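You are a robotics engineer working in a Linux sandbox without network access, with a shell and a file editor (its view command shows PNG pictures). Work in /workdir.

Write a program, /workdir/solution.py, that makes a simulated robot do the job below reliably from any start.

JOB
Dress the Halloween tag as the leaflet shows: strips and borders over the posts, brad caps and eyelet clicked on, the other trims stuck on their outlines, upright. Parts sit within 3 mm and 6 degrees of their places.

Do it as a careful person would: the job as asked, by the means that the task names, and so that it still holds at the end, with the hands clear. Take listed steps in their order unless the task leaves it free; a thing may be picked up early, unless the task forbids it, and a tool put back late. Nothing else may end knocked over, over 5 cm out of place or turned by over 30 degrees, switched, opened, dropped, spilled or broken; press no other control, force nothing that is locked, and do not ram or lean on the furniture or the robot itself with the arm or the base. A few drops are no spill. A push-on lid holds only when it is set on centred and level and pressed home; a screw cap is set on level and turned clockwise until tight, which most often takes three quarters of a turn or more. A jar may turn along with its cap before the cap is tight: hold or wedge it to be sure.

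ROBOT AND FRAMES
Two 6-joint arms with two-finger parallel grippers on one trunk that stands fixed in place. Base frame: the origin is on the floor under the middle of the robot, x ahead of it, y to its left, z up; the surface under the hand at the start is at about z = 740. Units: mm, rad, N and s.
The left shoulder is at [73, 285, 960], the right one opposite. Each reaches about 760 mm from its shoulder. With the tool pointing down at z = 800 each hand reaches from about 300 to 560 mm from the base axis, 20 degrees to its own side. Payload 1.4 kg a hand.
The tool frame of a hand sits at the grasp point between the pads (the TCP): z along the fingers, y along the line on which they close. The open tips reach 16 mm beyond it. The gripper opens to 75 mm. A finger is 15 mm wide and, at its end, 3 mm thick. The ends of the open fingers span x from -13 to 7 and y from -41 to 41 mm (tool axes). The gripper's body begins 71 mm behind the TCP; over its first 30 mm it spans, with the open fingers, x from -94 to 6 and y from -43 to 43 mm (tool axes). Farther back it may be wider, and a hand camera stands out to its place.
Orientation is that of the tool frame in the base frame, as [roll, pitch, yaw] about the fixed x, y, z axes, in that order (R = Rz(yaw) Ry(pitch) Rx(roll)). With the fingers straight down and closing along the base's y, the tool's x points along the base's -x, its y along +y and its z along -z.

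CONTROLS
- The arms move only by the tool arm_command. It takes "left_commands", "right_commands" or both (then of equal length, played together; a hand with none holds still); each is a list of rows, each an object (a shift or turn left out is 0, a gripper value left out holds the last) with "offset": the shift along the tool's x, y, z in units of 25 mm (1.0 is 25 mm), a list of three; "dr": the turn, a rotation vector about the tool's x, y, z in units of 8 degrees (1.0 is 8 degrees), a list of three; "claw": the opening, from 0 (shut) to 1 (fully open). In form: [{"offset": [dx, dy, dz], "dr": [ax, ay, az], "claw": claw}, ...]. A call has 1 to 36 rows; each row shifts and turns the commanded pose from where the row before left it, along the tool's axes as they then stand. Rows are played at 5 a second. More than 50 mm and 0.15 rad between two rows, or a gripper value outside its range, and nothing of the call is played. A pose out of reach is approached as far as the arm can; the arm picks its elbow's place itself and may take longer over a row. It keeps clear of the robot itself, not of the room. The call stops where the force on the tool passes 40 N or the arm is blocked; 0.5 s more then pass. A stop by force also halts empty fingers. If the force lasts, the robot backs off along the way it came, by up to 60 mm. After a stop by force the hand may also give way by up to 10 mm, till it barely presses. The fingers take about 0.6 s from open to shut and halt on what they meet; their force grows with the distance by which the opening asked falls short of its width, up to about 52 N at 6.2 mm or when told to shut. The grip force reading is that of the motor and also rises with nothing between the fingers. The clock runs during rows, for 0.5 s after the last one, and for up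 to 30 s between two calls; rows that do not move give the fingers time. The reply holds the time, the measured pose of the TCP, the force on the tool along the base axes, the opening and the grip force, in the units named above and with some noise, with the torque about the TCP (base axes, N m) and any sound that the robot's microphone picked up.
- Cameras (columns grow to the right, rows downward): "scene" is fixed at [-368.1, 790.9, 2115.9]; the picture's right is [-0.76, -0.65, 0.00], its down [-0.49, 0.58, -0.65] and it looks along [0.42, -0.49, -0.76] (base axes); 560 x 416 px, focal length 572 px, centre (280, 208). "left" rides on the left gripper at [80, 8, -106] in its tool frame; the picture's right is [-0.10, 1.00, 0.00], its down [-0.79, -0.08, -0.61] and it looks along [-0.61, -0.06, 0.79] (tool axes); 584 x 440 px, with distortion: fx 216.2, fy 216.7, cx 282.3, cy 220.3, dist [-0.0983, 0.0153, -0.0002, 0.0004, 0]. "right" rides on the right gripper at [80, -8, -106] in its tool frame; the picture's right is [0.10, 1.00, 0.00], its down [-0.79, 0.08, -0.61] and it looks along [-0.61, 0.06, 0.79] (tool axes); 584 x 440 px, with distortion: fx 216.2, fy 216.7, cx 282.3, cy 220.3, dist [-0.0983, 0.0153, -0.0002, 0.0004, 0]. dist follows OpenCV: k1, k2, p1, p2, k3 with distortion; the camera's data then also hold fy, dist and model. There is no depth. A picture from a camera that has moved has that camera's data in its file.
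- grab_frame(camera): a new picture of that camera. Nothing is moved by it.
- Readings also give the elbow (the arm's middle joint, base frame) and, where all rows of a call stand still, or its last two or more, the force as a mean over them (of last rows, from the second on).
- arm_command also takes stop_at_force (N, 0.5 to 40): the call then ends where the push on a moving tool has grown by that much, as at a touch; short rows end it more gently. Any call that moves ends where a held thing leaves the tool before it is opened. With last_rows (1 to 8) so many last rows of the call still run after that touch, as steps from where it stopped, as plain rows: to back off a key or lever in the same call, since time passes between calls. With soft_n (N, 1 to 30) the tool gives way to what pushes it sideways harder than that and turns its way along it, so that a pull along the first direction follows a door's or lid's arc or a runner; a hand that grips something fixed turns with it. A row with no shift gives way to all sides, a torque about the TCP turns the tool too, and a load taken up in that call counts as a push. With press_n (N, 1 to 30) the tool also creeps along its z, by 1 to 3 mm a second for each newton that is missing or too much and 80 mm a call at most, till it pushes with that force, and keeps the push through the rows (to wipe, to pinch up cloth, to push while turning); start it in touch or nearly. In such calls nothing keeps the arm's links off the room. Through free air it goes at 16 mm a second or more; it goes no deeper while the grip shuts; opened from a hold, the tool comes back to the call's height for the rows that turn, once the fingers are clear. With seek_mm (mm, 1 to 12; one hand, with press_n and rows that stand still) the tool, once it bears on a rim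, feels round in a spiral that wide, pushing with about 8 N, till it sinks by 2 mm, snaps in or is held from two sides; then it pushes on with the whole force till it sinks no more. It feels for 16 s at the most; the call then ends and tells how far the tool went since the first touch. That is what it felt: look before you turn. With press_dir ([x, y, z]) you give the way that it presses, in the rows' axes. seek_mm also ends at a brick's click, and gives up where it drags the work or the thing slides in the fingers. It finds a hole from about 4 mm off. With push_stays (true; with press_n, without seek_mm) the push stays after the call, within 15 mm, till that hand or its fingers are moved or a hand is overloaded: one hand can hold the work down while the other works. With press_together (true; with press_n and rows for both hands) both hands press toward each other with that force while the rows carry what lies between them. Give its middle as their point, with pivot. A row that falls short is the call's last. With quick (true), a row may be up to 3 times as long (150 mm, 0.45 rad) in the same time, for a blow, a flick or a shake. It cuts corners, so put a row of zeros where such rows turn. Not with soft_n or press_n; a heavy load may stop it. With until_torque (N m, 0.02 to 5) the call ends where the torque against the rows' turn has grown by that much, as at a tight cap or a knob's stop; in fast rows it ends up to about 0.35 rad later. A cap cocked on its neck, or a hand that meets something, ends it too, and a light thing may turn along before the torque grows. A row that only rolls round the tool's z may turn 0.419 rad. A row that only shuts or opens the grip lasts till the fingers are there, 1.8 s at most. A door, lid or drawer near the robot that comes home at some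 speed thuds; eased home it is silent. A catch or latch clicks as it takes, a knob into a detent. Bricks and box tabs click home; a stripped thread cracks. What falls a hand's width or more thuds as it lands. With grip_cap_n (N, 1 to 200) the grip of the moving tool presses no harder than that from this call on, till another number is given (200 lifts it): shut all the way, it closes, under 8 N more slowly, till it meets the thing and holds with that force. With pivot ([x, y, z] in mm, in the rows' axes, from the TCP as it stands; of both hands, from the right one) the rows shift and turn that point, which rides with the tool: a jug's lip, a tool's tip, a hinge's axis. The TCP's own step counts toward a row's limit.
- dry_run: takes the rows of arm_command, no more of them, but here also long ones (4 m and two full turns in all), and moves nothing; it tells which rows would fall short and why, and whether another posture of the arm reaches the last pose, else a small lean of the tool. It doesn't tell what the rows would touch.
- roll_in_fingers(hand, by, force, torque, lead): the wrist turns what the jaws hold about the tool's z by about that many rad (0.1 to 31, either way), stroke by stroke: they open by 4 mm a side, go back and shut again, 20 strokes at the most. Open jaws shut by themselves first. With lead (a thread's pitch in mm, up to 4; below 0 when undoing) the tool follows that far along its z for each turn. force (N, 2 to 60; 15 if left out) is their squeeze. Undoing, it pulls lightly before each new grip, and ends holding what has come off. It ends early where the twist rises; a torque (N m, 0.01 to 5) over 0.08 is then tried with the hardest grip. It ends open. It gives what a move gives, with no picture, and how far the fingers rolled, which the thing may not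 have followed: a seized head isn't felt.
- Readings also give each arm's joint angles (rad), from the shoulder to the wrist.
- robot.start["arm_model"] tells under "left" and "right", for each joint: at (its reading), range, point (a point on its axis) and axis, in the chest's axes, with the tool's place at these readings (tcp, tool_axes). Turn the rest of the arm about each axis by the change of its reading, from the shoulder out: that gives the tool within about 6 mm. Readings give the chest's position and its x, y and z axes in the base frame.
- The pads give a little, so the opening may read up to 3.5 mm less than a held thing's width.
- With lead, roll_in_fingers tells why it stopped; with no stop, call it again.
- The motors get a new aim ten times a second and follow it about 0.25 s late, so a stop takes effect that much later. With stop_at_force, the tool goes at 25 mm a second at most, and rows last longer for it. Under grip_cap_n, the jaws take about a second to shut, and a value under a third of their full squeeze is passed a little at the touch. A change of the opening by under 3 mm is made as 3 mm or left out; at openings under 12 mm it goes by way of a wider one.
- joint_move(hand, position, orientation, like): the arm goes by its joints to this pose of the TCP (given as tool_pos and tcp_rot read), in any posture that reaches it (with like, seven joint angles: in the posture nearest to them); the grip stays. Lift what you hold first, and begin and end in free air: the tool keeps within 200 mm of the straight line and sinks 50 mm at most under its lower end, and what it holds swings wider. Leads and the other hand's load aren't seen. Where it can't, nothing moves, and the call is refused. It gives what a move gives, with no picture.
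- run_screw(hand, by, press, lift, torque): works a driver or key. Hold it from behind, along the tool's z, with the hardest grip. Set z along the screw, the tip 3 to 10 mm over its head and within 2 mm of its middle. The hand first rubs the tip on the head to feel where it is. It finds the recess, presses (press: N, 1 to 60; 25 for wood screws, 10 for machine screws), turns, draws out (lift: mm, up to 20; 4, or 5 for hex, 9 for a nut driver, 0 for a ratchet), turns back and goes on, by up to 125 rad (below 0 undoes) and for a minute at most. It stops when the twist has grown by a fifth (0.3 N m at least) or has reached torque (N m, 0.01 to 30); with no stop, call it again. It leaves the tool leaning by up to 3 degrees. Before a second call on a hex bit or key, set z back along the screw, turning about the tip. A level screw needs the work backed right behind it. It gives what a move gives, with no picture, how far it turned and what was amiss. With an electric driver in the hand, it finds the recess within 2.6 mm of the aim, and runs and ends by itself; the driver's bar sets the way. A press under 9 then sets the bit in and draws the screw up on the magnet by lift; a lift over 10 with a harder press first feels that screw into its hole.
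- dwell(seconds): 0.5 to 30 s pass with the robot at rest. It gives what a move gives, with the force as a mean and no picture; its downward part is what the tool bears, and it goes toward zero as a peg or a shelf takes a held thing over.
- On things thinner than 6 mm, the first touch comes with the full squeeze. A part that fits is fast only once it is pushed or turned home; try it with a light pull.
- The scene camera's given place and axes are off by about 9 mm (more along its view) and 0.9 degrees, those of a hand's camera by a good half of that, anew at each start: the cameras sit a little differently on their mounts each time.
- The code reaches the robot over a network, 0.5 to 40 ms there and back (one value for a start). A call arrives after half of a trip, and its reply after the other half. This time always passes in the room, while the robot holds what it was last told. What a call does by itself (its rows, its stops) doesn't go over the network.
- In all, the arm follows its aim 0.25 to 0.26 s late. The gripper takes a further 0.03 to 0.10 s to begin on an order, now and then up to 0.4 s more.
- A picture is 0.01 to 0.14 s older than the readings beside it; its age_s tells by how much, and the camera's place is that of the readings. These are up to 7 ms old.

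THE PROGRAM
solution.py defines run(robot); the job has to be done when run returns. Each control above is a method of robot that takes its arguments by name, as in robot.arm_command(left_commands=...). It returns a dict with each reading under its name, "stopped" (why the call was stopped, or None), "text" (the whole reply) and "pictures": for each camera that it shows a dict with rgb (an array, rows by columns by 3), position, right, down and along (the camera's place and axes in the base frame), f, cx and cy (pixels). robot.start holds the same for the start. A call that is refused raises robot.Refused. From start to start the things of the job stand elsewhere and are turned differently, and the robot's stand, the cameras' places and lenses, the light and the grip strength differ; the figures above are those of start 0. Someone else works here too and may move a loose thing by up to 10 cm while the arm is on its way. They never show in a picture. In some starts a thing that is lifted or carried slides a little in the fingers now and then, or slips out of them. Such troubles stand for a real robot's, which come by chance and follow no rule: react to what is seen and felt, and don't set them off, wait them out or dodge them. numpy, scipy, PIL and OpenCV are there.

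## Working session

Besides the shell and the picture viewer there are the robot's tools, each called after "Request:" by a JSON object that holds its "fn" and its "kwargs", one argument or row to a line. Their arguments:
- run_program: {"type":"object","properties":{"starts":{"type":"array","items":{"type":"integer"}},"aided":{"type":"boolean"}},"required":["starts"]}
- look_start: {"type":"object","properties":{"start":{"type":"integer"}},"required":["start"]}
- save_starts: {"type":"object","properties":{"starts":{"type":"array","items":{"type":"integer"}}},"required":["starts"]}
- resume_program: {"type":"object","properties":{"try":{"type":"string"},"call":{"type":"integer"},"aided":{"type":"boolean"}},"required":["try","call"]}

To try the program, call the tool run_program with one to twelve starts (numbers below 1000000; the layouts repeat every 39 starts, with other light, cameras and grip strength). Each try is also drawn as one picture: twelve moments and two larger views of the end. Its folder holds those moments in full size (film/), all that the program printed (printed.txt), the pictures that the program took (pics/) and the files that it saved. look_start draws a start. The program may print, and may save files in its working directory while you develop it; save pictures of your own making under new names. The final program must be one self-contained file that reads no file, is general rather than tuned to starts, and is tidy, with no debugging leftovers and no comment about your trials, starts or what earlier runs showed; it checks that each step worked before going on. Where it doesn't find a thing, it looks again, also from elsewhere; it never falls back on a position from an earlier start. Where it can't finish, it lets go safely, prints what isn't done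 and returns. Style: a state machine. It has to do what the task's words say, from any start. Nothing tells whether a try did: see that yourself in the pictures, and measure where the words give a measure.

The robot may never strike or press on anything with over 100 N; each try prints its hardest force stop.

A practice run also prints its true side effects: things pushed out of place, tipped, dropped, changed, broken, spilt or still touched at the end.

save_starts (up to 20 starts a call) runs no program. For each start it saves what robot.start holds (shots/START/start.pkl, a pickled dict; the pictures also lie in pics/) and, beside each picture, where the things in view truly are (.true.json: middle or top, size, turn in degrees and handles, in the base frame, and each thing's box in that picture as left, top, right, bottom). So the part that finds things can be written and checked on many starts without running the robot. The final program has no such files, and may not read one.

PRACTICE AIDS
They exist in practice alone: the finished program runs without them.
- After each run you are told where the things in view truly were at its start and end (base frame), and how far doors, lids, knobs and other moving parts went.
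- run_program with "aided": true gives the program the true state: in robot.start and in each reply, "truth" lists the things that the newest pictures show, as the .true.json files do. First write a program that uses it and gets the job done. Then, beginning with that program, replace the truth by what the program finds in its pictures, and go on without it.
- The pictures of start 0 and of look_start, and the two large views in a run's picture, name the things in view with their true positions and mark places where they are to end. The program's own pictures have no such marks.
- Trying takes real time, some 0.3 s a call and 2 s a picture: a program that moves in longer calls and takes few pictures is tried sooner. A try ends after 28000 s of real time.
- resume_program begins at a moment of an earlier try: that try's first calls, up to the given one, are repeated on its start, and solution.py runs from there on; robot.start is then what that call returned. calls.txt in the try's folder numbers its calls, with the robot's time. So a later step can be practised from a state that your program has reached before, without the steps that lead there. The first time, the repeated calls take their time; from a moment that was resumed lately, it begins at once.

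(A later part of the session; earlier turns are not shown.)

```bash
cd /workdir && cat src/g_plan.py
```

```text
# ---------------------------------------------------------------- planning a move

class Fix(enum.Enum):
    POSTS = "over its posts"
    CLICK = "clicked on"
    GLUE = "stuck on"
    NONE = "set aside"


@dataclass(eq=False)
class Place:
    """Where a part is to go, and how it is fixed there."""
    kind: Kind
    pose: np.ndarray
    fix: Fix
    item: Item = None
    tries: int = 0


def leaflet():
    """The places in the order of the leaflet."""
    return [Place(STRIP, flat(-12, -50, 0), Fix.POSTS), Place(STRIP, flat(-12, 50, 0), Fix.POSTS),
            Place(BONES, flat(76, 0, 3), Fix.POSTS), Place(PUMPKINS, flat(-100, 0, 3), Fix.POSTS),
            *(Place(CAP, flat(*post, 6), Fix.CLICK) for post in POSTS),
            Place(CAT, flat(33, 0, 0), Fix.GLUE), Place(BAT, flat(48.7, -10, 5), Fix.GLUE),
            Place(POISON, flat(-20, 20.5, 0), Fix.GLUE), Place(VENOM, flat(-20, -20.5, 0), Fix.GLUE),
            *(Place(kind, flat(-59, y, 0), Fix.GLUE) for kind, y in zip(ROSETTES, (28, 0, -28))),
            Place(EYELET, flat(*EYELET_HOLE, 0), Fix.CLICK)]


@dataclass(eq=False)
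class Hold:
    pose: np.ndarray        # of the part, in the tool's frame
    width: float
    cost: float = 0.0


@dataclass
class Stance:
    cost: float
    tool: np.ndarray
    gap: float              # how far the fingers may open there


@dataclass
class Plan:
    cost: float
    arm: Arm
    hold: Hold
    pick: Stance
    place: Place


TILTS = (-33, -26, -17, -8, 0, 8, 16, 22, 28, 34, 39, 44, 48)       # degrees; beyond them the hand meets the ground
PAD = pairs(7, TIP, -7, TIP, -32, -13, 7, -13)                      # a finger's inner face, in the tool's x and z
PAD_EDGES = ConvexHull(PAD).equations
PAD_SPOTS = np.stack(np.meshgrid(np.arange(-10, 9, 0.5), np.arange(4, 18, 0.2)), -1).reshape(-1, 2)
PICK_GAPS = ((14, 3, 0.0), (14, 1, 0.3), (10, 1, 0.7), (6, 1, 1.8))     # opening beyond the width, margin, cost
PUT_GAPS = ((7, 2, 0.0), (7, 1, 0.2), (4, 1, 0.7), (3, 0, 1.5))
ENGAGED = 8.0           # a part whose holes are this low on the posts may be let go
HOVER = 22.0
LYING = {kind: 92 if kind is EYELET else 90 for kind in (CAP, EYELET, *ROSETTES)}     # degrees of lean


def cheapest(options):
    return min(filter(None, options), key=lambda option: option.cost, default=None)


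def tilt_cost(degrees):
    return ((degrees - 6) / 30) ** 2


def strain(q):
    """How awkward the arm stands."""
    near = np.maximum(0.25 - np.minimum(q - JOINT_LOW, JOINT_HIGH - q), 0).sum()
    return (max(0.0, 1.05 - q[2]) / 0.28) ** 2 + 4 * near + 0.2 * abs(q[5]) + 0.3 * abs(q[4] - math.pi / 2)


def upward(tilt):
    """The vertical in the x and z of a tool that is tilted by so many degrees."""
    return -np.array([math.sin(tilt * DEG), math.cos(tilt * DEG)])


@functools.lru_cache(None)
def pad_spot(wall, tilt, *floors):
    """Where on the pads the middle of a part's wall lies best, and what the rest of the wall costs.

    The tool has this tilt against the part.  Each floor is a tilt against the ground and how far
    below the middle of the wall the fingers may then reach.
    """
    spots = PAD_SPOTS
    for against, depth in floors:
        spots = spots[(spots @ upward(against)) - (PAD @ upward(against)).min() <= depth]
    if not len(spots):
        return None, math.inf
    samples = spots[:, None] + np.linspace(-0.5, 0.5, 7)[:, None] * (wall[1] - wall[0]) * upward(tilt)
    inside = -1.5 * np.log(np.exp((samples @ PAD_EDGES[:, :2].T + PAD_EDGES[:, 2]) / 1.5).sum(-1))
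    cover = (1 - np.exp(-np.maximum(inside + 1, 0) / 2.5)).mean(1)
    x, z = spots[cover.argmax()]
    return np.array([x, 0, z]), 0.5 / max(cover.max() - 0.12, 1e-3)


def slants(place):
    """By how many degrees a part may lean when it is brought to this place."""
    if place.fix is Fix.NONE:
        return (0, 5, -5, 9, -9) + (15, -15, 22, -22) * (lean_of(place.pose) < 0.1) if place.kind.round else (0,)
    return (0, 3, -3, 6, -6) if place.fix is Fix.POSTS else (0, 7, 10, 12, 14, 16, 18) if place.kind is EYELET else (0,)


def standing(kind, lean):
    """How high the middle of its wall lies when a round part leans by so many degrees."""
    return float(((EZ * np.mean(kind.wall) - kind.corners) @ tipped(lean)[2]).max())


@functools.lru_cache(None)
def flat_holds(kind):
    middle, holds = np.mean(kind.wall), []
    rolls = (0, 4, -4, 7, -7, 10, -10, 13, -13, 16, -16) if kind.tips < 0 else (0,)
    for (x, y, heading, width), flip, tilt, roll, lift in itertools.product(kind.grips, (-90, 90), TILTS, rolls, (0, 1.7)):
        spot, cost = pad_spot(kind.wall, tilt, (tilt, middle - kind.tips - lift))
        if cost < 5:
            turn = tool_turn((heading + flip) * DEG, tilt * DEG, roll * DEG)
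            tool = frame((x, y, middle - width / 2 * abs(turn[2, 1])) - turn @ spot, turn)
            holds.append(Hold(inv(tool), width, cost + 2 * tilt_cost(tilt) + abs(roll) / 5 + math.hypot(x, y) / 25))
    return sorted(holds, key=lambda hold: hold.cost)


@functools.lru_cache(None)
def round_holds(kind, lean, goal_lean, final, leans):
    """Holds that take a round part from one lean to another; all angles in degrees."""
    middle, holds = np.mean(kind.wall), {}
    for tilt, sign, goal_sign, slant, lift in itertools.product(TILTS, (1, -1), (1, -1), leans, (0, 2.0, 4.0)):
        against = (tilt + sign * lean + 180) % 360 - 180
        put_tilt = (against - goal_sign * goal_lean - slant + 180) % 360 - 180
        if TILTS[0] - 1 <= put_tilt <= TILTS[-1] + 1:
            depth = middle - kind.tips if final else standing(kind, goal_sign * goal_lean + slant) - 1.5
            spot, cost = pad_spot(kind.wall, against, (tilt, standing(kind, lean) - 1.5 - lift), (put_tilt, depth))
            if cost < 5:
                turn = tool_turn(0, against * DEG)
                hold = Hold(inv(frame(EZ * middle - turn @ spot, turn)), 2 * kind.radius,
                            cost + tilt_cost(tilt) + tilt_cost(put_tilt))
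                holds.setdefault((against, *spot), hold)
    return sorted(holds.values(), key=lambda hold: hold.cost)


def resting(kind, x, y, lean=0, heading=0.0):
    """The place of a part that is set aside on the board."""
    turn = tipped(lean, heading)
    return Place(kind, frame((x, y, BOARD_Z + standing(kind, lean)) - turn @ EZ * np.mean(kind.wall), turn), Fix.NONE)


class Planner:
    """Chooses the hand, the hold and the poses that bring one part toward its place."""

    def __init__(self, arms, bench, item):
        self.arms, self.item, self.kind = arms, item, item.kind
        self.poses = {arm: arm.pose for arm in arms}
        self.relief = Relief(bench.bodies(but=item), arms[0].base())
        self.spins = np.array([flat(0, 0, 0, turn * DEG) for turn in range(0, 360, 15 if self.kind.round else 360)])
        self.here = Place(self.kind, item.pose, Fix.NONE)
        if self.kind.round:
            lean = round(lean_of(item.pose) / DEG) * is_propped(item.pose) or 90 * round(lean_of(item.pose) / DEG / 90)
            turn = tipped(LYING[self.kind] if lean == 90 else lean, math.atan2(item.pose[1, 2], item.pose[0, 2]) * (0 < lean < 180))
            self.here.pose = frame(item.middle - turn @ self.kind.middle, turn)
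        self.pick, self.put, self.direct = map(functools.lru_cache(None), (self.pick, self.put, self.direct))

    def stance(self, arm, tools, costs, width, gaps, room, rise=0.0):
        """The best of these tool poses that is in reach and clear, if need be by rising.

        It is better for being like the pose that the hand has, and worse for being like one that has failed.
        """
        def like(other):
            apart = np.linalg.norm(tools[:, :3, 3] - other[:3, 3], axis=1)
            return np.exp(((tools[:, :3, :3] * other[:3, :3]).sum((1, 2)) - 3) / 0.12 - (apart / 90) ** 2)

        options, best = [], None
        costs = costs + 0.6 * (1 - like(self.poses[arm])) + 2.5 * sum(map(like, self.item.failed))
        for k in np.flatnonzero((tools[:, 2, 2] < -0.6) & (abs(tools[:, 2, 1]) < 0.45)):
            q = arm.joints_for(tools[k], 0.06)
            if q is not None:
                options.append((costs[k] + strain(q) + self.kind.round * abs(tools[k, 2, 1]) * 8, tools[k]))
        for cost, tool in sorted(options, key=first):
            if best and cost > best.cost:
                break
            lack = max(0.0, room - self.relief.room(tool, width, 0))
            if lack <= rise and arm.joints_for(shifted(tool, EZ * HOVER), 0.03) is not None:
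                for extra, margin, price in gaps:
                    needed = max(lack, room - self.relief.room(tool, min(width + extra, FULL_GAP), margin))
                    if needed <= rise:
                        best = cheapest([best, Stance(cost + price + 0.2 * needed, shifted(tool, EZ * needed), width + extra)])
                    if needed <= lack:
                        break
        return best

    def pick(self, arm, hold, place, askew=False):
        """Where the tool must stand to take the part."""
        turns = [about(self.kind.middle, EX * roll * DEG) for roll in ((0, 8, -8, 16, -16) if askew else (0,))]
        tools = np.concatenate([place.pose @ self.spins @ turn @ inv(hold.pose) for turn in turns])
        return self.stance(arm, tools, 0.0, hold.width, PICK_GAPS, 0.8)

    def put(self, arm, hold, place, room=0.6):
        """Where the tool must stand for the part to be at its place."""
        kind, back = self.kind, inv(hold.pose)
        closing = unit(back[:3, 1] * (1, 1, 0))
        axis = closing if kind.round else np.cross(closing, EZ)
        upright = place.pose @ self.spins @ flat(0, 0, 0, math.atan2(closing[0], closing[1]) * kind.round)
        poses = np.concatenate([upright @ about(kind.anchors.mean(0), axis * slant * DEG) for slant in slants(place)])
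        if place.fix is Fix.NONE:
            poses[:, 2, 3] = 0.3 + carry(place.pose, kind.corners)[:, 2].min() - (poses[:, 2, :3] @ kind.corners.T).min(1)
        rise = 3.0 * (place.fix is Fix.NONE)
        if place.fix is Fix.POSTS:
            poses[:, 2, 3] += 1.5
            rise, room = ENGAGED - 1.5 - place.pose[2, 3], room + 0.6
        return self.stance(arm, poses @ back, np.abs(slants(place)).repeat(len(upright)) / 5, hold.width, PUT_GAPS, room, rise)

    def direct(self, start, place):
        """The best single move from one place to another, or None."""
        kind, best = self.kind, None
        leans = (round(lean_of(end.pose) / DEG) for end in (start, place))
        askew = kind.round and start is self.here and place.fix is Fix.NONE and lean_of(start.pose) < 45 * DEG
        holds = round_holds(kind, *leans, place.fix is not Fix.NONE, slants(place)) if kind.round else flat_holds(kind)
        for hold, arm in itertools.product(holds, self.arms):
            if best and hold.cost > best.cost - 1.0:
                break
            pick = self.pick(arm, hold, start, askew)
            put = pick and self.put(arm, hold, place)
            if put:
                best = cheapest([best, Plan(hold.cost + pick.cost + put.cost + 0.3 * arm.parked, arm, hold, pick, place)])
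        return best

    def spots(self):
        """Free spots on the board, the handiest first."""
        grid = np.stack(np.meshgrid(np.arange(-150, 130, 10), np.arange(-290, 300, 10)), -1).reshape(-1, 2)
        around = np.concatenate([ring(radius, 2 * radius) for radius in range(2, 31, 4)])
        free, spots = grid[(self.relief.height(grid[:, None] + around) == BOARD_Z).all(1)], []
        for spot in sorted(free, key=lambda spot: norm(spot) + 0.5 * norm(spot - self.item.middle[:2])):
            if all(norm(spot - other) > 55 for other in spots):
                spots.append(spot)
        return spots[:8]

    def rests(self):
        """Places where the part may be set aside, in groups, each with where it would have to go next."""
        kind = self.kind
        if not kind.round:
            stands = [Place(kind, flat(x, y, STAND_Z), Fix.NONE) for owner, x, y in STANDS if owner is kind]
            for group in (stands, *([resting(kind, *spot, 0, yaw * DEG) for yaw in (0, 45, -45, 90, -90)] for spot in self.spots)):
                yield [(rest, None) for rest in group if norm(rest.pose[:3, 3] - self.item.pose[:3, 3]) > 8
                       and self.relief.over(carry(rest.pose, kind.filling * 1.1), 3) > -0.5]
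            return
        if kind is not EYELET and lean_of(self.item.pose) < 125 * DEG:
            yield from ([(resting(kind, *spot), None)] for spot in self.spots)
        for spot in self.spots:
            upright = None if kind is EYELET else resting(kind, *spot)
            yield [(resting(kind, *spot, LYING[kind], heading * DEG), upright) for heading in range(0, 360, 30)]

    def by_rest(self, reach, place):
        """The best move to a rest from which the part can go on; reach gives the move to a rest."""
        def onward(*stops):
            stops = list(filter(None, stops))
            plans = (self.direct(a, b) for a, b in zip(stops, stops[1:]))
            return sum(plan.cost if plan else math.inf for plan in plans)

        found = []
        for group in self.rests():
            ahead = [(onward(rest, then, place), rest) for rest, then in group if then is None or reach(rest)]
            plans = [(cost, reach(rest)) for cost, rest in ahead if cost < math.inf]
            found += filter(None, [cheapest(replace(plan, cost=plan.cost + cost) for cost, plan in plans if plan)])
            if len(found) == 4:
                break
        return cheapest(found)

    def plan(self, place):
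        """The next move; where the direct one is awkward, a way over a rest is weighed against it."""
        plan = self.direct(self.here, place)
        if plan and (plan.cost < 10.5 or self.kind.round):
            return plan
        return cheapest([plan, self.by_rest(lambda rest: self.direct(self.here, rest), place)])

    def again(self, old, place):
        """The next move after a closer look; the rest that was chosen stays, if it is still free and needed."""
        rest = old.place
        if rest is not place and self.relief.over(carry(rest.pose, self.kind.filling), 5) > -1:
            plan = self.direct(self.here, rest)
            if plan and not (self.kind.round and self.direct(self.here, place)):
                return plan
        return self.plan(place)

    def aside(self, arm, hold, place):
        """Where a part that is in the hand can be set aside."""
        def reach(rest):
            put = self.put(arm, hold, rest)
            return put and Plan(put.cost, arm, hold, None, rest)

        return self.by_rest(reach, place)


def viewpoint(arms, relief, point, turn):
    """A hand and a pose from which its camera looks at a point, if it can from a side turned by so much."""
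    options = []
    for arm, yaw, tilt, distance in itertools.product(arms, range(-90, 91, 30), (-10, 5, 20, 35), (200, 240)):
        away = point - carry(arm.base(), (60, -300 * arm.sign, 0))
        rotation, mount = tool_turn(math.atan2(away[1], away[0]) + yaw * DEG, tilt * DEG), arm.mount()
        tool = frame(point - rotation @ (mount[:3, 2] * distance + mount[:3, 3]), rotation)
        tool = raised(tool, np.r_[BODY_SKIN, FINGERTIP], relief.highest + 18)
        q = arm.joints_for(tool, 0.1)
        if q is not None and relief.room(tool, FULL_GAP, 5) > 8:
            cost = strain(q) + abs(yaw - turn) / 40 + tilt / 20 + distance / 50 + 0.5 * arm.parked
            options.append((cost, arm, tool))
    return min(options, key=first, default=(0, None, None))[1:]
```

```bash
cd /workdir && cat src/h_job.py; cat dev/trace.py; cat dev/x1.py
```

```text
# ---------------------------------------------------------------- the job

class State(enum.Enum):
    WAKE = "find the tag and learn each arm's errors"
    CHOOSE = "take up the next place on the leaflet"
    SEARCH = "look for parts that are not known"
    APPROACH = "go over the part and find it anew"
    GRIP = "take it and see how it sits in the fingers"
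    CARRY = "bring it over its place"
    SEAT = "lower it over its posts or into its hole"
    CLICK = "press it home"
    LAY = "lay it on its outline and press it on, or set it aside"
    RELEASE = "let go"
    CHECK = "see that it sits right"
    RECOVER = "get clear after a setback"
    INSPECT = "look over the whole tag"
    FINISH = "take the hands away and report"
    DONE = "nothing is left"


PARKS = {"left": (250, 480, 960), "right": (260, -370, 960)}        # in the base frame
# Poses for the left hand, mirrored for the right: place, yaw, tilt and roll in degrees.
TAG_SEEKING = (((340, 150, 920), -25, 10, 0), ((380, 200, 900), -60, 10, 0), ((340, 40, 920), 0, 10, 0))    # base frame
LESSONS = (((-70, 150, 140), -10, -5, 0), ((-100, 170, 80), -85, 5, 0), ((0, 30, 55), -60, 20, 0),
           ((-20, 30, 55), 0, 15, 0), ((-40, 10, 55), -35, -10, 15))
LOOKOUTS = at_height([*itertools.product((-150, -10, 130), (-380, -240, -100, 70, 230)), (215, -290)], BOARD_Z)
HOPS = ((0, 0), (0, 0), (1.6, 0), (-1.6, 0), (0, 1.4), (0, -1.4), (3, 0), (-3, 0))      # along and across the camera's view
RAMP = np.array([0.3, 0.55, 0.8, 1, 1, 1, 0.6, 0.2, 0])
SLIDING = (3.0, 0.8, 3.0), (1.5, 6.0, 1.5)      # how far a part may slide in the fingers, mm and degrees
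TRIES = 24              # approaches for one place


def mirror_pose(arm, place, yaw, tilt, roll):
    side = -arm.sign
    return frame(np.multiply(place, (1, side, 1)), tool_turn(side * yaw * DEG, tilt * DEG, side * roll * DEG))


def hover_over(tool, load=NO_POINTS):
    return raised(shifted(tool, EZ * HOVER), np.r_[FINGERTIP, BODY_SKIN, load], POST_HEIGHT + 7)


def heading_of(tool):
    return math.atan2(-tool[0, 1], tool[1, 1])


class Job:
    """The state machine: one method for each state, which gives the next."""

    def __init__(self, robot):
        self.robot, self.arms = robot, [Arm(robot, "left"), Arm(robot, "right")]
        self.bench, self.places = Bench(), leaflet()
        self.bench.items = [Item(kind, flat(x, y, STAND_Z)) for kind, x, y in STANDS]
        self.missing, self.lookouts, self.rounds, self.setbacks = [], [], 0, 0
        self.arm, self.awake = self.arms[0], False
        self.place = self.item = self.plan = self.hold = self.goal = self.opening = None

    def run(self):
        state = State.WAKE
        while state is not State.DONE:
            try:
                state = getattr(self, state.name.lower())()
            except (Setback, self.robot.Refused) as why:
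                print(f"Setback in {state.name.lower()}: {why}")
                self.setbacks += 1
                state = State.RECOVER if self.setbacks < 60 and state is not State.FINISH else State.FINISH

    # -- moving and looking

    def load(self):
        return carry(self.hold.pose, self.item.kind.corners) if self.hold else NO_POINTS

    def move(self, arm, pose, gap=None):
        """Take a hand over everything to a pose."""
        self.arm = arm
        relief = Relief(self.bench.bodies(but=self.hold and self.item), arm.base())
        goals = route(arm, relief, arm.pose, pose, max(arm.gap, gap or 0), self.load())
        if not goals or not arm.allows(goals):
            raise Setback(f"the {arm.side} hand has no way there")
        arm.follow(goals, gap, rest=1)
        if abs(arm.q - goals[-1]).max() > 0.03:
            arm.aim_known = False
            arm.renew_aim()

    def park(self, arm):
        if not arm.parked:
            self.move(arm, arm.base() @ frame(PARKS[arm.side], tool_turn(-arm.sign * 25 * DEG, 10 * DEG)))
            arm.parked = True

    def travel(self, arm, pose, gap=None):
        """The other hand makes way, then this one goes."""
        self.park(self.arms[arm is self.arms[0]])
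        self.move(arm, pose, gap)

    def look(self, learn=True, search=0):
        """A picture from the working hand, set right by the tag where that is in view."""
        view = self.arm.snap()
        if self.hold:
            self.item.pose = self.arm.pose @ self.hold.pose
        view.heed(self.bench.blockers())
        view.anchored = self.arm.see_tag(view, search, learn) is not None
        return view

    def look_at(self, point, turn=0):
        arm, pose = viewpoint(self.arms, Relief(self.bench.bodies(), self.arm.base()), point, turn)
        if arm is None:
            return None
        self.travel(arm, pose, FULL_GAP)
        return self.look()

    def see_hold(self, mm, degrees, learn=True):
        """Look how the part sits in the fingers; the scatter is along the view, across it and in height."""
        view = self.look(learn)
        tool = view.pose @ inv(self.arm.mount())
        self.item.pose = tool @ self.hold.pose
        fit = self.bench.fit(view, self.item, level_spread(self.item.pose, mm, degrees, heading_of(tool)), 4.0)
        if fit.score < 0.7 or not fit.sure:
            slid = self.bench.fit(view, self.item, level_spread(self.item.pose, *SLIDING, heading_of(tool)), 6.0)
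            fit = slid if slid.sure and (slid.score > fit.score + 0.12 or not fit.sure) else fit
        if fit.sure:
            self.item.pose, self.hold = fit.pose, Hold(inv(tool) @ fit.pose, self.hold.width)
        return fit.sure

    def still_held(self):
        if abs(self.arm.gap - self.hold.width + 1) > 3:
            raise Setback(f"the {self.item.kind.name} is not between the fingers")

    def align(self, pose):
        """Bring the held part to a pose in the air, as closely as the arm can."""
        arm, kind = self.arm, self.item.kind
        arm.glide(pose @ inv(self.hold.pose))
        arm.steer(pose @ inv(self.hold.pose), carry(self.hold.pose, kind.anchors), 1.0, 1.2, 4)
        self.still_held()
        self.see_hold(0.3, 0.4)
        arm.steer(pose @ inv(self.hold.pose), carry(self.hold.pose, kind.anchors), 0.7, 1.0, 6)

    def new_round(self, near):
        """List the points to look at for parts, beginning with this one."""
        self.lookouts = [near, *sorted(LOOKOUTS, key=lambda point: norm(point - near))]
        self.rounds += 1

    def lose(self, item):
        self.bench.items = [other for other in self.bench.items if other is not item]
        self.missing += [item] * (not item.kind.round)
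        self.new_round(np.r_[item.middle[:2], BOARD_Z])

    def fault(self, view, place):
        """By how much a placed part is off, as a share of what is allowed; None if it cannot be seen."""
        item = place.item
        fit = self.bench.fit(view, item, level_spread(item.pose, (2, 2, 1.5 if place.fix is Fix.POSTS else 0.4), 2.5), 3.5)
        if not (fit.sure and view.anchored):
            return None
        item.pose = fit.pose
        turn = lean_of(fit.pose) if item.kind.round else norm(rotvec(inv(place.pose) @ fit.pose))
        high = (carry(fit.pose, item.kind.anchors) - carry(place.pose, item.kind.anchors))[:, 2].max()
        share = max(norm((fit.pose - place.pose)[:2, 3]) / 3, turn / (6 * DEG), high / 3)
        return share / 1.8 if place.fix is Fix.POSTS else share     # on its posts, a part cannot be a little off

    # -- the states

    def wake(self):
        found = {}
        for arm in self.arms:
            picture = self.robot.start["pictures"][arm.side]
            arm.see_fingers(picture)
            view = View(picture)
            view.pose, view.hand = arm.camera(), hand_blockers(arm.pose, arm.gap)
            found[arm] = arm.see_tag(view, 200) is not None
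        for arm in self.arms:
            for pose in TAG_SEEKING:
                if not found[arm]:
                    self.travel(arm, arm.base() @ mirror_pose(arm, *pose))
                    found[arm] = self.look(search=200).anchored
            if not found[arm]:
                print(f"The {arm.side} hand cannot find the tag.")
                return State.FINISH
            for count, lesson in enumerate(LESSONS):
                pose, home = mirror_pose(arm, *lesson), carry(arm.base(), (350, -220 * arm.sign, 880))
                poses = (shifted(pose, unit(home - pose[:3, 3]) * step) for step in range(0, 220, 18))
                relief = Relief(self.bench.bodies(), arm.base())
                for pose in poses:
                    if arm.joints_for(pose, 0.08) is not None and relief.room(pose, FULL_GAP, 5) > 5:
                        self.travel(arm, pose)
                        view = self.look(search=60 * (count < 2))
                        if view.anchored:
                            self.bench.notice(view)
                        break
        self.awake = True
        self.new_round(np.array([-90.0, -270.0, BOARD_Z]))
        return State.CHOOSE

    def choose(self):
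        todo = [place for place in self.places if place.item is None]
        if not todo or todo[0].tries >= TRIES:
            return State.FINISH if todo else State.INSPECT
        self.place = place = todo[0]
        kinds = [place.kind for place in todo]
        if self.lookouts and any(len(self.bench.loose(kind)) < kinds.count(kind) for kind in kinds):
            return State.SEARCH
        self.lookouts, items = [], sorted(self.bench.loose(place.kind), key=lambda item: norm(item.middle - place.pose[:3, 3]))
        for self.item in items:
            self.plan = Planner(self.arms, self.bench, self.item).plan(place)
            if self.plan:
                return State.APPROACH
        print(f"No {place.kind.name} is in {'reach' if items else 'sight'}; looking again.")
        place.tries += TRIES // 4
        for item in items:
            self.lose(item)
        if not items:
            self.new_round(place.pose[:3, 3])
        return State.CHOOSE

    def search(self):
        point = self.lookouts.pop(0)
        view = self.look_at(point, (0, 0, 60, -60)[self.rounds % 4])
        if view:
            for item in list(self.missing):
                pose = self.bench.seek(view, item, point)
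                if pose is not None:
                    item.pose = pose
                    self.missing.remove(item)
                    self.bench.items.append(item)
            self.bench.notice(view)
        return State.CHOOSE

    def approach(self):
        item, old = self.item, self.plan
        self.place.tries += 1
        self.travel(old.arm, hover_over(old.pick.tool), old.pick.gap)
        if not self.bench.confirm(self.look(), item) or item.kind is not self.place.kind:
            print(f"The {self.place.kind.name} is not where it was.")
            if item.kind is self.place.kind:
                item.failed.append(old.pick.tool)
                self.lose(item)
            return State.CHOOSE
        planner = Planner(self.arms, self.bench, item)
        self.plan = plan = planner.again(old, self.place)
        if plan is None or self.place.tries > TRIES:
            return State.CHOOSE
        change = inv(old.pick.tool) @ plan.pick.tool
        return State.GRIP if plan.arm is old.arm and norm(change[:3, 3]) < 14 and norm(rotvec(change)) < 17 * DEG else State.APPROACH

    def grip(self):
        arm, item, tool, hold = self.arm, self.item, self.plan.pick.tool, self.plan.hold
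        pads = np.array([(0, side * hold.width / 2, TIP) for side in (1, -1)])
        arm.glide(shifted(tool, EZ * 18), pitch=5, gap=self.plan.pick.gap)
        arm.steer(shifted(tool, EZ * 18), pads, 2.0, 6.0)
        arm.glide(tool)
        arm.steer(tool, pads, 1.2, 0.6)
        item.pose = tool @ hold.pose
        fit = self.bench.fit(self.look(learn=False), item, level_spread(item.pose, (2, 2, 0.4), 1.0), 3.0)
        if fit.sure:
            tool = shifted(tool, (fit.pose[:3, 3] - item.pose[:3, 3]) * (1, 1, 0))
            arm.steer(tool, pads, 1.8, 0.8)
        slip = (tool[:3, 3] - arm.pose[:3, 3]) @ tool[:3, :3] * (1, 0, 1)
        arm.grip(0, item.kind.squeeze)
        if abs(arm.gap - hold.width + 1) > 3:
            raise Setback(f"the fingers have not closed on the {item.kind.name}")
        self.hold = Hold(shifted(hold.pose, slip), hold.width)
        arm.glide(shifted(arm.pose, EZ * 8), pitch=2.5)
        arm.glide(hover_over(tool, self.load()), pitch=5)
        self.still_held()
        self.see_hold((1.5, 0.7, 0.7), (1.0, 2.5, 1.0))
        return State.CARRY

    def carry(self):
        arm, before = self.arm, self.hold
        planner = Planner(self.arms, self.bench, self.item)
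        put = planner.put(arm, self.hold, self.plan.place, -0.3)
        if put is None:
            raise Setback(f"the {self.item.kind.name} sits badly in the fingers")
        self.goal, self.opening = put.tool @ self.hold.pose, put.gap
        self.travel(arm, hover_over(put.tool, self.load()))
        self.still_held()
        self.see_hold(0.5, 0.7)
        change = inv(before.pose) @ self.hold.pose
        if norm(change[:3, 3]) > 2 or norm(rotvec(change)) > 3 * DEG:
            return State.CARRY
        return State.SEAT if self.plan.place.fix in (Fix.POSTS, Fix.CLICK) else State.LAY

    def seat(self):
        arm, kind = self.arm, self.item.kind
        top, arm.snapped = 0.0 if kind is EYELET else POST_HEIGHT, False
        for hop in HOPS:
            goal = shifted(self.goal, rot(EZ * heading_of(arm.pose)) @ (*hop, 0))
            self.align(shifted(goal, EZ * (top + 1.8 - carry(goal, kind.anchors)[:, 2].min())))
            arm.glide(goal @ inv(self.hold.pose), pitch=1.0, rest=1)
            for pressed in (False, True):
                if pressed:
                    arm.push(carry(self.hold.pose, kind.anchors.mean(0)), (3, 5, 5, 2))
                self.still_held()
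                self.see_hold(0.4, (0.7, 0.7 if kind.round else 3.0, 0.7), learn=False)
                if arm.snapped or carry(self.item.pose, kind.anchors)[:, 2].max() < top - (2.0 if pressed else 3.0):
                    return State.CLICK if self.plan.place.fix is Fix.CLICK else State.RELEASE
            arm.glide(shifted(arm.pose, EZ * 4))
        raise Setback(f"the {kind.name} does not go {Fix.POSTS.value if top else 'into its hole'}")

    def click(self):
        for force in (24, 28, 32) if self.item.kind is EYELET else (19, 23, 27):
            if not self.arm.snapped:
                self.arm.push(carry(self.hold.pose, self.item.kind.middle), RAMP * force)
        if not self.arm.snapped:
            raise Setback(f"the {self.item.kind.name} does not click")
        return State.RELEASE

    def lay(self):
        arm, kind = self.arm, self.item.kind
        if self.plan.place.fix is Fix.NONE:
            arm.glide(shifted(self.goal, EZ * 4) @ inv(self.hold.pose), pitch=4)
            arm.glide(shifted(self.goal, EZ * -0.7) @ inv(self.hold.pose), pitch=1.5, rest=1)
            return State.RELEASE
        for last in (False, False, True):
            self.align(shifted(self.goal, EZ * 2.2))
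            arm.glide(shifted(self.goal, -EZ) @ inv(self.hold.pose), pitch=1.0, rest=1)
            self.still_held()
            self.see_hold(0.3, 0.5, learn=False)
            if last or norm((self.item.pose - self.goal)[:2, 3]) < 1.5:
                break
        arm.push(carry(self.hold.pose, kind.middle), (2, 4, 6, 6, 3, 1))
        return State.RELEASE

    def release(self):
        arm, place = self.arm, self.plan.place
        self.still_held()
        arm.play([arm.q])
        self.hold = None
        self.item.pose = self.goal if place.fix is Fix.NONE else place.pose
        arm.grip(self.opening)
        arm.glide(shifted(arm.pose, EZ * 12), pitch=2.5)
        arm.glide(hover_over(arm.pose), pitch=6, rest=1)
        if place.fix is Fix.NONE:
            self.item.distance = math.inf
            self.bench.notice(self.look())
            if self.item not in self.bench.items:
                self.lose(self.item)
            return State.CHOOSE
        place.item, self.item.placed = self.item, True
        return State.CHOOSE if place.fix is Fix.CLICK else State.CHECK

    def check(self):
        place, item = self.place, self.item
        fault = self.fault(self.look(), place) if self.arm.pose[2, 2] < -0.88 else None
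        for turn in (0, 60):
            if fault is None or turn == 0 and fault > 0.55:
                view = self.look_at(place.pose[:3, 3], turn)
                fault = view and self.fault(view, place)
        if fault is None or fault > (0.75 if place.tries < 6 else 0.9):
            print(f"The {item.kind.name} is not right; taking it again.")
            place.item, item.placed = None, False
        return State.CHOOSE

    def recover(self):
        arm = self.arm
        if self.item and self.plan:
            self.item.failed.append(self.goal @ inv(self.hold.pose) if self.hold and self.goal is not None else self.plan.pick.tool)
        if self.hold and abs(arm.gap - self.hold.width + 1) > 3:
            self.item.pose, self.hold = arm.pose @ self.hold.pose, None
            self.lose(self.item)
        if not self.hold and self.plan and arm.gap < self.plan.pick.gap - 3:
            arm.grip(self.plan.pick.gap)
        arm.glide(hover_over(shifted(arm.pose, EZ * (8 - HOVER)), self.load()), pitch=4)
        arm.renew_aim()
        if not self.hold:
            return State.CHOOSE if self.awake else State.WAKE
        self.still_held()
        self.see_hold(2.0, 8.0)
        self.item.pose = arm.pose @ self.hold.pose
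        plan = Planner(self.arms, self.bench, self.item).aside(arm, self.hold, self.place)
        if plan is None:
            return State.FINISH
        self.plan = replace(plan, pick=self.plan.pick)
        return State.CARRY

    def inspect(self):
        faults = {}
        for point in ((-50, 0, 0), (30, 0, 0)):
            view = self.look_at(np.array(point, float))
            for place in self.places:
                fault = view and place.fix is Fix.GLUE and self.fault(view, place)
                faults.setdefault(place, []).extend([fault] if fault else [])
        for place, found in faults.items():
            if place.fix is Fix.GLUE and (not found or np.mean(found) > 0.9):
                print(f"The {place.kind.name} has moved; taking it again.")
                place.item.placed, place.item = False, None
        return State.FINISH if all(place.item for place in self.places) else State.CHOOSE

    def finish(self):
        for arm in self.arms:
            with contextlib.suppress(Setback, self.robot.Refused):
                if self.hold and arm is self.arm:
                    room = Relief(self.bench.bodies(but=self.item)).over(carry(arm.pose, np.r_[self.load(), FINGERTIP]))
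                    arm.glide(shifted(arm.pose, -EZ * room))
                    arm.grip(self.hold.width + 8)
                    self.hold = None
                    arm.glide(hover_over(arm.pose))
        for arm in self.arms:
            with contextlib.suppress(Setback, self.robot.Refused):
                self.park(arm)
        undone = [place for place in self.places if place.item is None]
        print("\n".join(f"Not done: the {place.kind.name} is not {place.fix.value}." for place in undone) or "The tag is dressed.")
        return State.DONE


def run(robot):
    Job(robot).run()


# ---- development wrapper
import os,re,sys,time,pickle,builtins,traceback
np.set_printoptions(precision=1,suppress=True,linewidth=220)
LOGF=open('trace.txt','w'); VIEWS=[]; SUM=[]; T0=time.time(); CTX={}
def log(*a): builtins.print(*a,file=LOGF,flush=True)
def print(*a): log('!!',*a); SUM.append(' '.join(map(str,a))[:150])
def ytr(T):
    y=T[:3,1]; roll=math.asin(y[2]); yaw=math.atan2(-y[0],y[1]); M=(spin(2,yaw)@spin(0,roll)).T@T[:3,:3]; return '%d/%d/%d'%(round(yaw/DEG),round(math.atan2(M[0,2],-M[2,2])/DEG),round(roll/DEG))
def six(T): return untwist(T)*(1,1,1,57.3,57.3,57.3)
class Robo:
    def __init__(s,r): s.r=r; s.start=r.start; s.Refused=r.Refused; s.n=0; s.t=0; s.truth=None
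    def __getattr__(s,name):
        def call(**k):
            if time.time()-T0>LIMIT: raise TimeoutError
            s.n+=1; t=time.time(); r=getattr(s.r,name)(**k)
            if r.get('truth') and name=='grab_frame': s.truth=r['truth']
            if name in('arm_command','joint_move'):
                dt=r['t']-s.t; s.t=r['t']; h=[l for l in r['text'].splitlines() if l.startswith('heard')]
                if h or r['stopped']: log('   call',s.n,h,r['stopped'])
                if time.time()-t>25*dt+20: log('   SLOW call',s.n,'%.0f s for %.1f'%(time.time()-t,dt))
            if name=='dry_run' and 'every row is in reach' not in r['text']: log('   dry',r['text'][:300])
            return r
        return call
def wrap(cls,name,after):
    f=getattr(cls,name)
    def g(s,*a,**k):
        r=f(s,*a,**k); after(s,r,*a,**k); return r
    setattr(cls,name,g)
def truth_of(job,item):
    if not job.robot.truth or 'org' not in CTX: return ''
    T=[(norm(np.array(t['centre'])-CTX['org']-item.middle),t) for t in job.robot.truth if t['name'].split()[-1]==item.kind.name.split()[-1]]
    if not T: return ''
    t=min(T,key=first)[1]; mid=EZ*(11 if item.kind is EYELET else item.kind.height/2)
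    return 'TRUE-est %s yaw %d tilt %d'%(np.array(t['centre'])-CTX['org']-carry(item.pose,mid),t['yaw'],t['tilt'])
def after_look(job,view,*a,**k):
    VIEWS.append(dict(n=job.robot.n,side=job.arm.side,state=CTX['state'],pose=view.pose.copy(),focal=view.focal,centre=view.centre,dist=view.dist,mount=job.arm.mount(),gap=job.arm.gap,tool=job.arm.pose,anchored=view.anchored,
        items=[(i.kind.name,i.pose.copy(),i.placed) for i in job.bench.items],held=job.hold and job.item.kind.name,fits=[]))
    log('   look #%d %s tag=%s tool %s %s'%(job.robot.n,job.arm.side[0],CTX.get('tag'),job.arm.pose[:3,3],ytr(job.arm.pose)))
wrap(Job,'look',after_look)
_st=Arm.see_tag
def see_tag(s,view,*a,**k):
    before=view.pose@inv(s.mount()); f=_st(s,view,*a,**k); d=carry(view.pose@inv(s.mount()),(0,0,TIP))-carry(before,(0,0,TIP))
    CTX['tag']=f and '%.2f/%d d%s'%(f.score,f.count,d); return f
Arm.see_tag=see_tag
def after_fit(b,f,view,item,cov,slack):
    if VIEWS: VIEWS[-1]['fits'].append((item.kind.name,f.pose.copy(),f.score,f.count))
    log('     fit %s %.2f/%.2f/%d moved %s -> %s lean %.1f yaw %.1f'%(item.kind.name,f.score,f.weakest,f.count,f.pose[:3,3]-item.pose[:3,3],f.pose[:3,3],lean_of(f.pose)/DEG,yaw_of(f.pose)/DEG))
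wrap(Bench,'fit',after_fit)
wrap(Bench,'confirm',lambda b,r,view,item:log('     confirm',r,item.kind.name,item.pose[:3,3],'lean %.0f yaw %.0f'%(lean_of(item.pose)/DEG,(math.atan2(item.pose[1,2],item.pose[0,2]) if item.kind.round else yaw_of(item.pose))/DEG),truth_of(CTX['job'],item)))
wrap(Job,'see_hold',lambda j,r,*a,**k:log('     hold',r,six(j.hold.pose)[:3],'anchors',carry(j.item.pose,j.item.kind.anchors)[:2].ravel(),'gap',j.arm.gap,truth_of(j,j.item)))
wrap(Job,'fault',lambda j,r,view,place:log('     fault',place.kind.name,r and round(r,2),truth_of(j,place.item)))
_steer=Arm.steer
def steer(s,pose,points=FINGERTIP,*a):
    n=s.robot.n; m=s.miss(pose,points); _steer(s,pose,points,*a); log('     steer %d: %s -> %s'%(s.robot.n-n,np.array(m),np.array(s.miss(pose,points))))
Arm.steer=steer
def state_wrap(name):
    f=getattr(Job,name)
    def g(j):
        CTX['state']=name; CTX['job']=j; x=''
        if name=='approach': p=j.plan; x='%s %s at %s %s gap %.0f cost %.1f to %s %s'%(j.item.kind.name,p.arm.side,p.pick.tool[:3,3],ytr(p.pick.tool),p.pick.gap,p.cost,p.place.fix.name,p.place.pose[:3,3])
        if name in('seat','lay'): x='goal %s %s open %.0f'%(j.goal[:3,3],ytr(j.goal@inv(j.hold.pose)),j.opening)
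        if name=='choose': x=' '.join('%s(%d,%d,%d)'%(i.kind.name[:3],*i.pose[:2,3],lean_of(i.pose)/DEG) for i in j.bench.items if i.kind.round and not i.placed); x=x*(x!=CTX.get('x')); CTX['x']=x or CTX.get('x')
        log('[%d t%.0f r%.0f c%.0f] %s %s'%(j.robot.n,j.robot.t,time.time()-T0,time.process_time(),name.upper(),x)); return f(j)
    setattr(Job,name,g)
MOVES=[]
_play=Arm.play
def play(s,aims,gap=None,**k):
    d=dict(n=s.robot.n,side=s.side,q0=s.q.copy(),aim0=s.aim.copy(),aims=np.array(aims),state=CTX.get('state'),gap=s.gap,t0=s.robot.t); MOVES.append(d); t=time.time()
    try: _play(s,aims,gap,**k)
    finally: d.update(q1=s.q.copy(),real=time.time()-t,t1=s.robot.t,force=s.reply[s.side+'_force'],stopped=s.reply.get('stopped'))
Arm.play=play
_choose=Job.choose
def choose(j):
    todo=[p for p in j.places if p.item is None]
    if todo and todo[0].tries>=DEVTRIES:
        print('DEV skip',todo[0].kind.name); j.places.remove(todo[0]); SKIPPED.append(todo[0].kind.name)
    return _choose(j)
Job.choose=choose; SKIPPED=[]; DEVTRIES=9
for st in State:
    if st is not State.DONE: state_wrap(st.name.lower())
LIMIT=2100
def run(robot):
    m=re.search(r'start(\d+)',os.getcwd()); sys.path.insert(0,'/workdir/tools')
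    if m:
        from lay import ORG
        CTX['org']=ORG[int(m.group(1))%39]
    job=Job(Robo(robot)); CTX['start']=int(m.group(1)) if m else 0
    if 'setup' in globals(): setup(job,CTX['start'])
    try: job.run()
    except TimeoutError: SUM.insert(0,'TIMEOUT')
    except Exception: log(traceback.format_exc()); SUM.append(traceback.format_exc()[-600:])
    finally:
        pickle.dump(VIEWS,open('views.pkl','wb')); pickle.dump(MOVES,open('moves.pkl','wb'))
        builtins.print('\n'.join([k+(' x%d'%SUM.count(k))*(SUM.count(k)>1) for k in dict.fromkeys(SUM)][:10])); builtins.print('calls %d sim %.0f real %.0f cpu %.0f'%(job.robot.n,job.robot.t,time.time()-T0,time.process_time()),'tries',[p.tries for p in job.places])
LIMIT=700
def speed(j,tag):
    t=time.time(); j.robot.dwell(seconds=0.6); print('%s %.0f'%(tag,(time.time()-t)/0.6))
def touch(j,force):
    arm=j.arm; p=j.place; top=p.pose[2,3]+p.kind.height
    T=frame((*p.pose[:2,3],top+TIP+2),tool_turn(heading_of(arm.pose)))
    arm.glide(shifted(T,EZ*8),pitch=8,gap=6); arm.glide(shifted(T,-EZ*3.5),pitch=2); speed(j,'touching')
    if force: arm.push(np.array([0,0,TIP]),np.array([.5,1,1,.3])*force)
    arm.glide(shifted(T,EZ*20),pitch=8); speed(j,'after touch')
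    j.fault(j.look(),p)
def setup(job,start):
    k=start//39
    name=['cat','cat','cat','poison','orange','venom','bat','poison'][k]
    job.places=[p for p in job.places if p.kind.name.startswith(name)]
    if name=='bat': job.places[0].pose=flat(30,0,0)
    _push=Arm.push
    if k==1: Arm.push=lambda s,p,f: None
    if k in(2,7): Arm.push=lambda s,p,f: _push(s,p,np.array(f)*3)
    def check(j):
        j.fault(j.look(),j.place); speed(j,name+' laid'); speed(j,'again'); touch(j,0); touch(j,10); return State.DONE
    Job.check=check
```

```bash
cd /workdir && cat tools/m2.py; cat tools/rp.py; cat tools/v1.py; cat tools/lay.py | head -40; ls runs | tail -40; nproc; free -g | head -2
```

```text
from lib import *
np.set_printoptions(precision=1,suppress=True,linewidth=200)
for f in sorted(glob.glob('/workdir/runs/'+sys.argv[1]+'*/moves.pkl')):
    M=pickle.load(open(f,'rb'))
    for side in('left','right'):
        R=[[[],[]] for _ in range(6)]
        for d in M:
            if d['side']!=side or d['state'] in('lay','check','seat','click') or len(d['aims'])<4: continue
            A=d['aims']; A=A[:-1] if abs(A[-1]-A[-2]).max()<1e-9 else A
            if len(A)<4: continue
            for j in range(6):
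                a,b=A[-1,j]-A[-2,j],A[-2,j]-A[-3,j]
                if a*b>0 and abs(a)>1e-3 and abs(a+b)>4e-3: R[j][int(a>0)].append((A[-1,j]-d['q1'][j])*1e3)
        print(f[14:26],side[0],' | '.join(' '.join('%5.1f±%3.1f(%d)'%(np.mean(r),np.std(r),len(r)) if r else '     -      ' for r in Rj) for Rj in R))
from lib import *
KINDS={k.name:k for k in (STRIP,BONES,PUMPKINS,CAT,BAT,POISON,VENOM,*ROSETTES,CAP,EYELET)}
class Run:
    def __init__(s,name):
        s.dir=sorted(glob.glob(f'/workdir/runs/{name}*'))[0]; s.V=pickle.load(open(s.dir+'/views.pkl','rb'))
        P=[p for p in sorted(glob.glob(s.dir+'/pics/*.png'),key=lambda p:int(p.split('/')[-1].split('_')[0])) if '/000_' not in p]
        for v,p in zip(s.V,P): v['png']=p; assert v['side'] in p,(p,v['n'])
        s.N={v['n']:v for v in s.V}
    def view(s,n):
        d=s.N[n]; v=mkview(dict(d,rgb=cv2.imread(d['png'])[...,::-1])); v.anchored=d['anchored']
        v.tool=v.pose@inv(d['mount']); v.hand=hand_blockers(v.tool,d['gap']); v.d=d
        v.bench=Bench(); v.bench.items=[Item(KINDS[k],p.copy(),placed=pl) for k,p,pl in d['items']]
        return v
    def shown(s,n,scale=3,crop=None):
        v=s.view(n); f=v.d['fits']
        it=[(KINDS[k].shape,p) for k,p,sc,c in f[-1:]]
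        return label(draw(v,it,scale,crop),'%d %s'%(n,v.d['state']))
def ytr(T):
    y=T[:3,1]; roll=math.asin(y[2]); yaw=math.atan2(-y[0],y[1]); M=(spin(2,yaw)@spin(0,roll)).T@T[:3,:3]; return '%d/%d/%d'%(round(yaw/DEG),round(math.atan2(M[0,2],-M[2,2])/DEG),round(roll/DEG))
from rp import *
R=Run(sys.argv[1]); ns=eval(sys.argv[2]); N=sorted(R.N)
ims=[]
for n in ns:
    n=min(N,key=lambda m:abs(m-n)); v=R.view(n); f=v.d['fits']
    ims.append(label(draw(v,[(KINDS[k].shape,p) for k,p,sc,c in f[-1:]],int(sys.argv[4]) if len(sys.argv)>4 else 1,eval(sys.argv[5]) if len(sys.argv)>5 else None),'%d %s %s'%(n,v.d['state'],v.d['side'])))
sheet('/workdir/tmp/a.png',ims,int(sys.argv[3]) if len(sys.argv)>3 else 3)
import json,pickle,numpy as np
LAY={}; ORG={}
for s in range(39):
    th={}
    for cam in('scene','left','right'):
        for t in json.load(open(f'/workdir/shots/{s}/pics/000_{cam}.true.json'))['things']: th[(t['name'],tuple(t['centre']))]=t
    LAY[s]=list(th.values())
    c=[t for t in LAY[s] if 'cat' in t['name']][0]['centre']; ORG[s]=np.array([c[0]+40,c[1]-230,753.])
if __name__=='__main__':
  for s,T in LAY.items():
    o=ORG[s]
    f=lambda t:'%d,%d,%d'%tuple(np.array(t['centre'])-o)+(' t%d'%t['tilt'] if t['tilt']>3 and 'eyelet' not in t['name'] else '')+(' y%d t%d'%(t['yaw'],t['tilt']) if 'eyelet' in t['name'] else '')
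    print(s,o[:2].astype(int),'R:',' | '.join(f(t) for t in T if 'rosette' in t['name']),' C:',' | '.join(f(t) for t in T if 'cap' in t['name']),' E:',' | '.join(f(t) for t in T if 'eyelet' in t['name']))
024_start0
024_start1
024_start2
024_start3
025_start1
026_start1
026_start2
026_start5
026_start6
027_start12
027_start16
027_start2
027_start20
027_start22
027_start31
027_start4
027_start7
028_start4
029_start4
030_start0
031_start0
031_start1
031_start2
031_start20
031_start3
031_start5
031_start6
031_start7
032_start0
032_start117
032_start156
032_start273
032_start39
032_start78
033_start0
034_start0
034_start1
035_start0
035_start1
036_start0
2
               total        used        free      shared  buff/cache   available
Mem:               3           0           3           0           0           3
```

```bash
cd /workdir && for d in runs/032_* runs/033_*; do echo "== $d"; cat $d/printed.txt | head -20; done; echo; tail -40 runs/033_start0/trace.txt | cut -c1-220; ls dev
```

```text
== runs/032_start0
cat laid 2
again 1
touching 4 x2
after touch 2
after touch 1
calls 77 sim 101 real 139 cpu 6 tries [1]
== runs/032_start117
Setback in grip: the fingers have not closed on the poison label
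poison laid 2
again 1
touching 5
after touch 2
touching 4
after touch 1
calls 107 sim 124 real 173 cpu 7 tries [2]
== runs/032_start156
orange laid 1
again 2
touching 4
after touch 2
touching 1
after touch 1
calls 85 sim 101 real 139 cpu 6 tries [1]
== runs/032_start273
Setback in grip: the fingers have not closed on the poison label
poison laid 1
again 2
touching 1
after touch 2
touching 3
after touch 1
calls 119 sim 137 real 172 cpu 6 tries [2]
== runs/032_start39
cat laid 2
again 2
touching 4 x2
after touch 1 x2
calls 75 sim 98 real 122 cpu 6 tries [1]
== runs/032_start78
cat laid 2
again 2
touching 2
after touch 2 x2
touching 4
calls 82 sim 105 real 145 cpu 5 tries [1]
== runs/033_start0
held 2.4 real s per s [420.6, -14.0, 771.3] 53.5 [-0.9, 0.9, 1.4] None []
open 3.2 real s per s [420.4, -14.1, 771.2] 57.5 [-0.7, -0.7, 1.0] None []
open still 1.3 real s per s [420.4, -14.1, 771.2] 57.5 [-0.1, 1.1, -0.4] None []
up 8.8 real s per s [417.4, -9.9, 787.1] 57.5 [0.5, -0.5, -0.5] None []
[([422.0, -14.0, 755.0], -89.0)]
shut 86.1 real s per s [419.8, -12.2, 793.2] 9.0 [1.9, -1.6, -0.2] None []
touch 19.5 real s per s [422.5, -15.5, 777.9] 9.0 [0.0, -1.0, -0.1] None []
touching 15.7 real s per s [422.4, -15.4, 777.8] 9.0 [-0.7, 0.1, 0.5] None []
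up 14.9 real s per s [417.6, -9.9, 784.0] 9.0 [-1.5, 0.9, -0.1] None []
after touch 14.0 real s per s [418.5, -11.3, 787.9] 9.0 [-1.5, 0.9, -1.2] None []
press 9.9 real s per s [422.6, -16.4, 774.8] 9.0 [-0.2, -0.3, 7.3] None []
pressing 2.2 real s per s [422.6, -16.4, 775.0] 9.0 [1.1, -0.2, 5.9] None []
up 1.6 real s per s [418.0, -10.9, 780.9] 9.0 [-2.4, 0.8, -0.3] None []
after press 0.7 real s per s [418.0, -11.0, 780.9] 9.0 [-0.4, 1.0, -0.5] None []
[([422.0, -14.0, 756.0], -89.0)]
open 1.3 real s per s [418.9, -12.2, 782.5] 59.8 [0.4, 0.9, 0.4] None []
down 1.2 real s per s [421.5, -15.0, 775.8] 59.6 [0.4, -0.8, 4.3] None []
grip 11.7 real s per s [420.6, -14.8, 775.1] 0.0 [-0.4, -0.8, 3.7] None []
lift 2.3 real s per s [418.7, -12.3, 783.4] 0.0 [-0.8, 1.0, -0.6] None []
[([423.0, -14.0, 756.0], -89.0)]

e10.py
e11.py
e12.py
e13.py
e14.py
e2.py
e3.py
e4.py
e5.py
e6.py
e7.py
e8.py
e9.py
state.py
trace.py
x1.py
x2.py
xlib.pytail: cannot open 'runs/033_start0/trace.txt' for reading: No such file or directory
```

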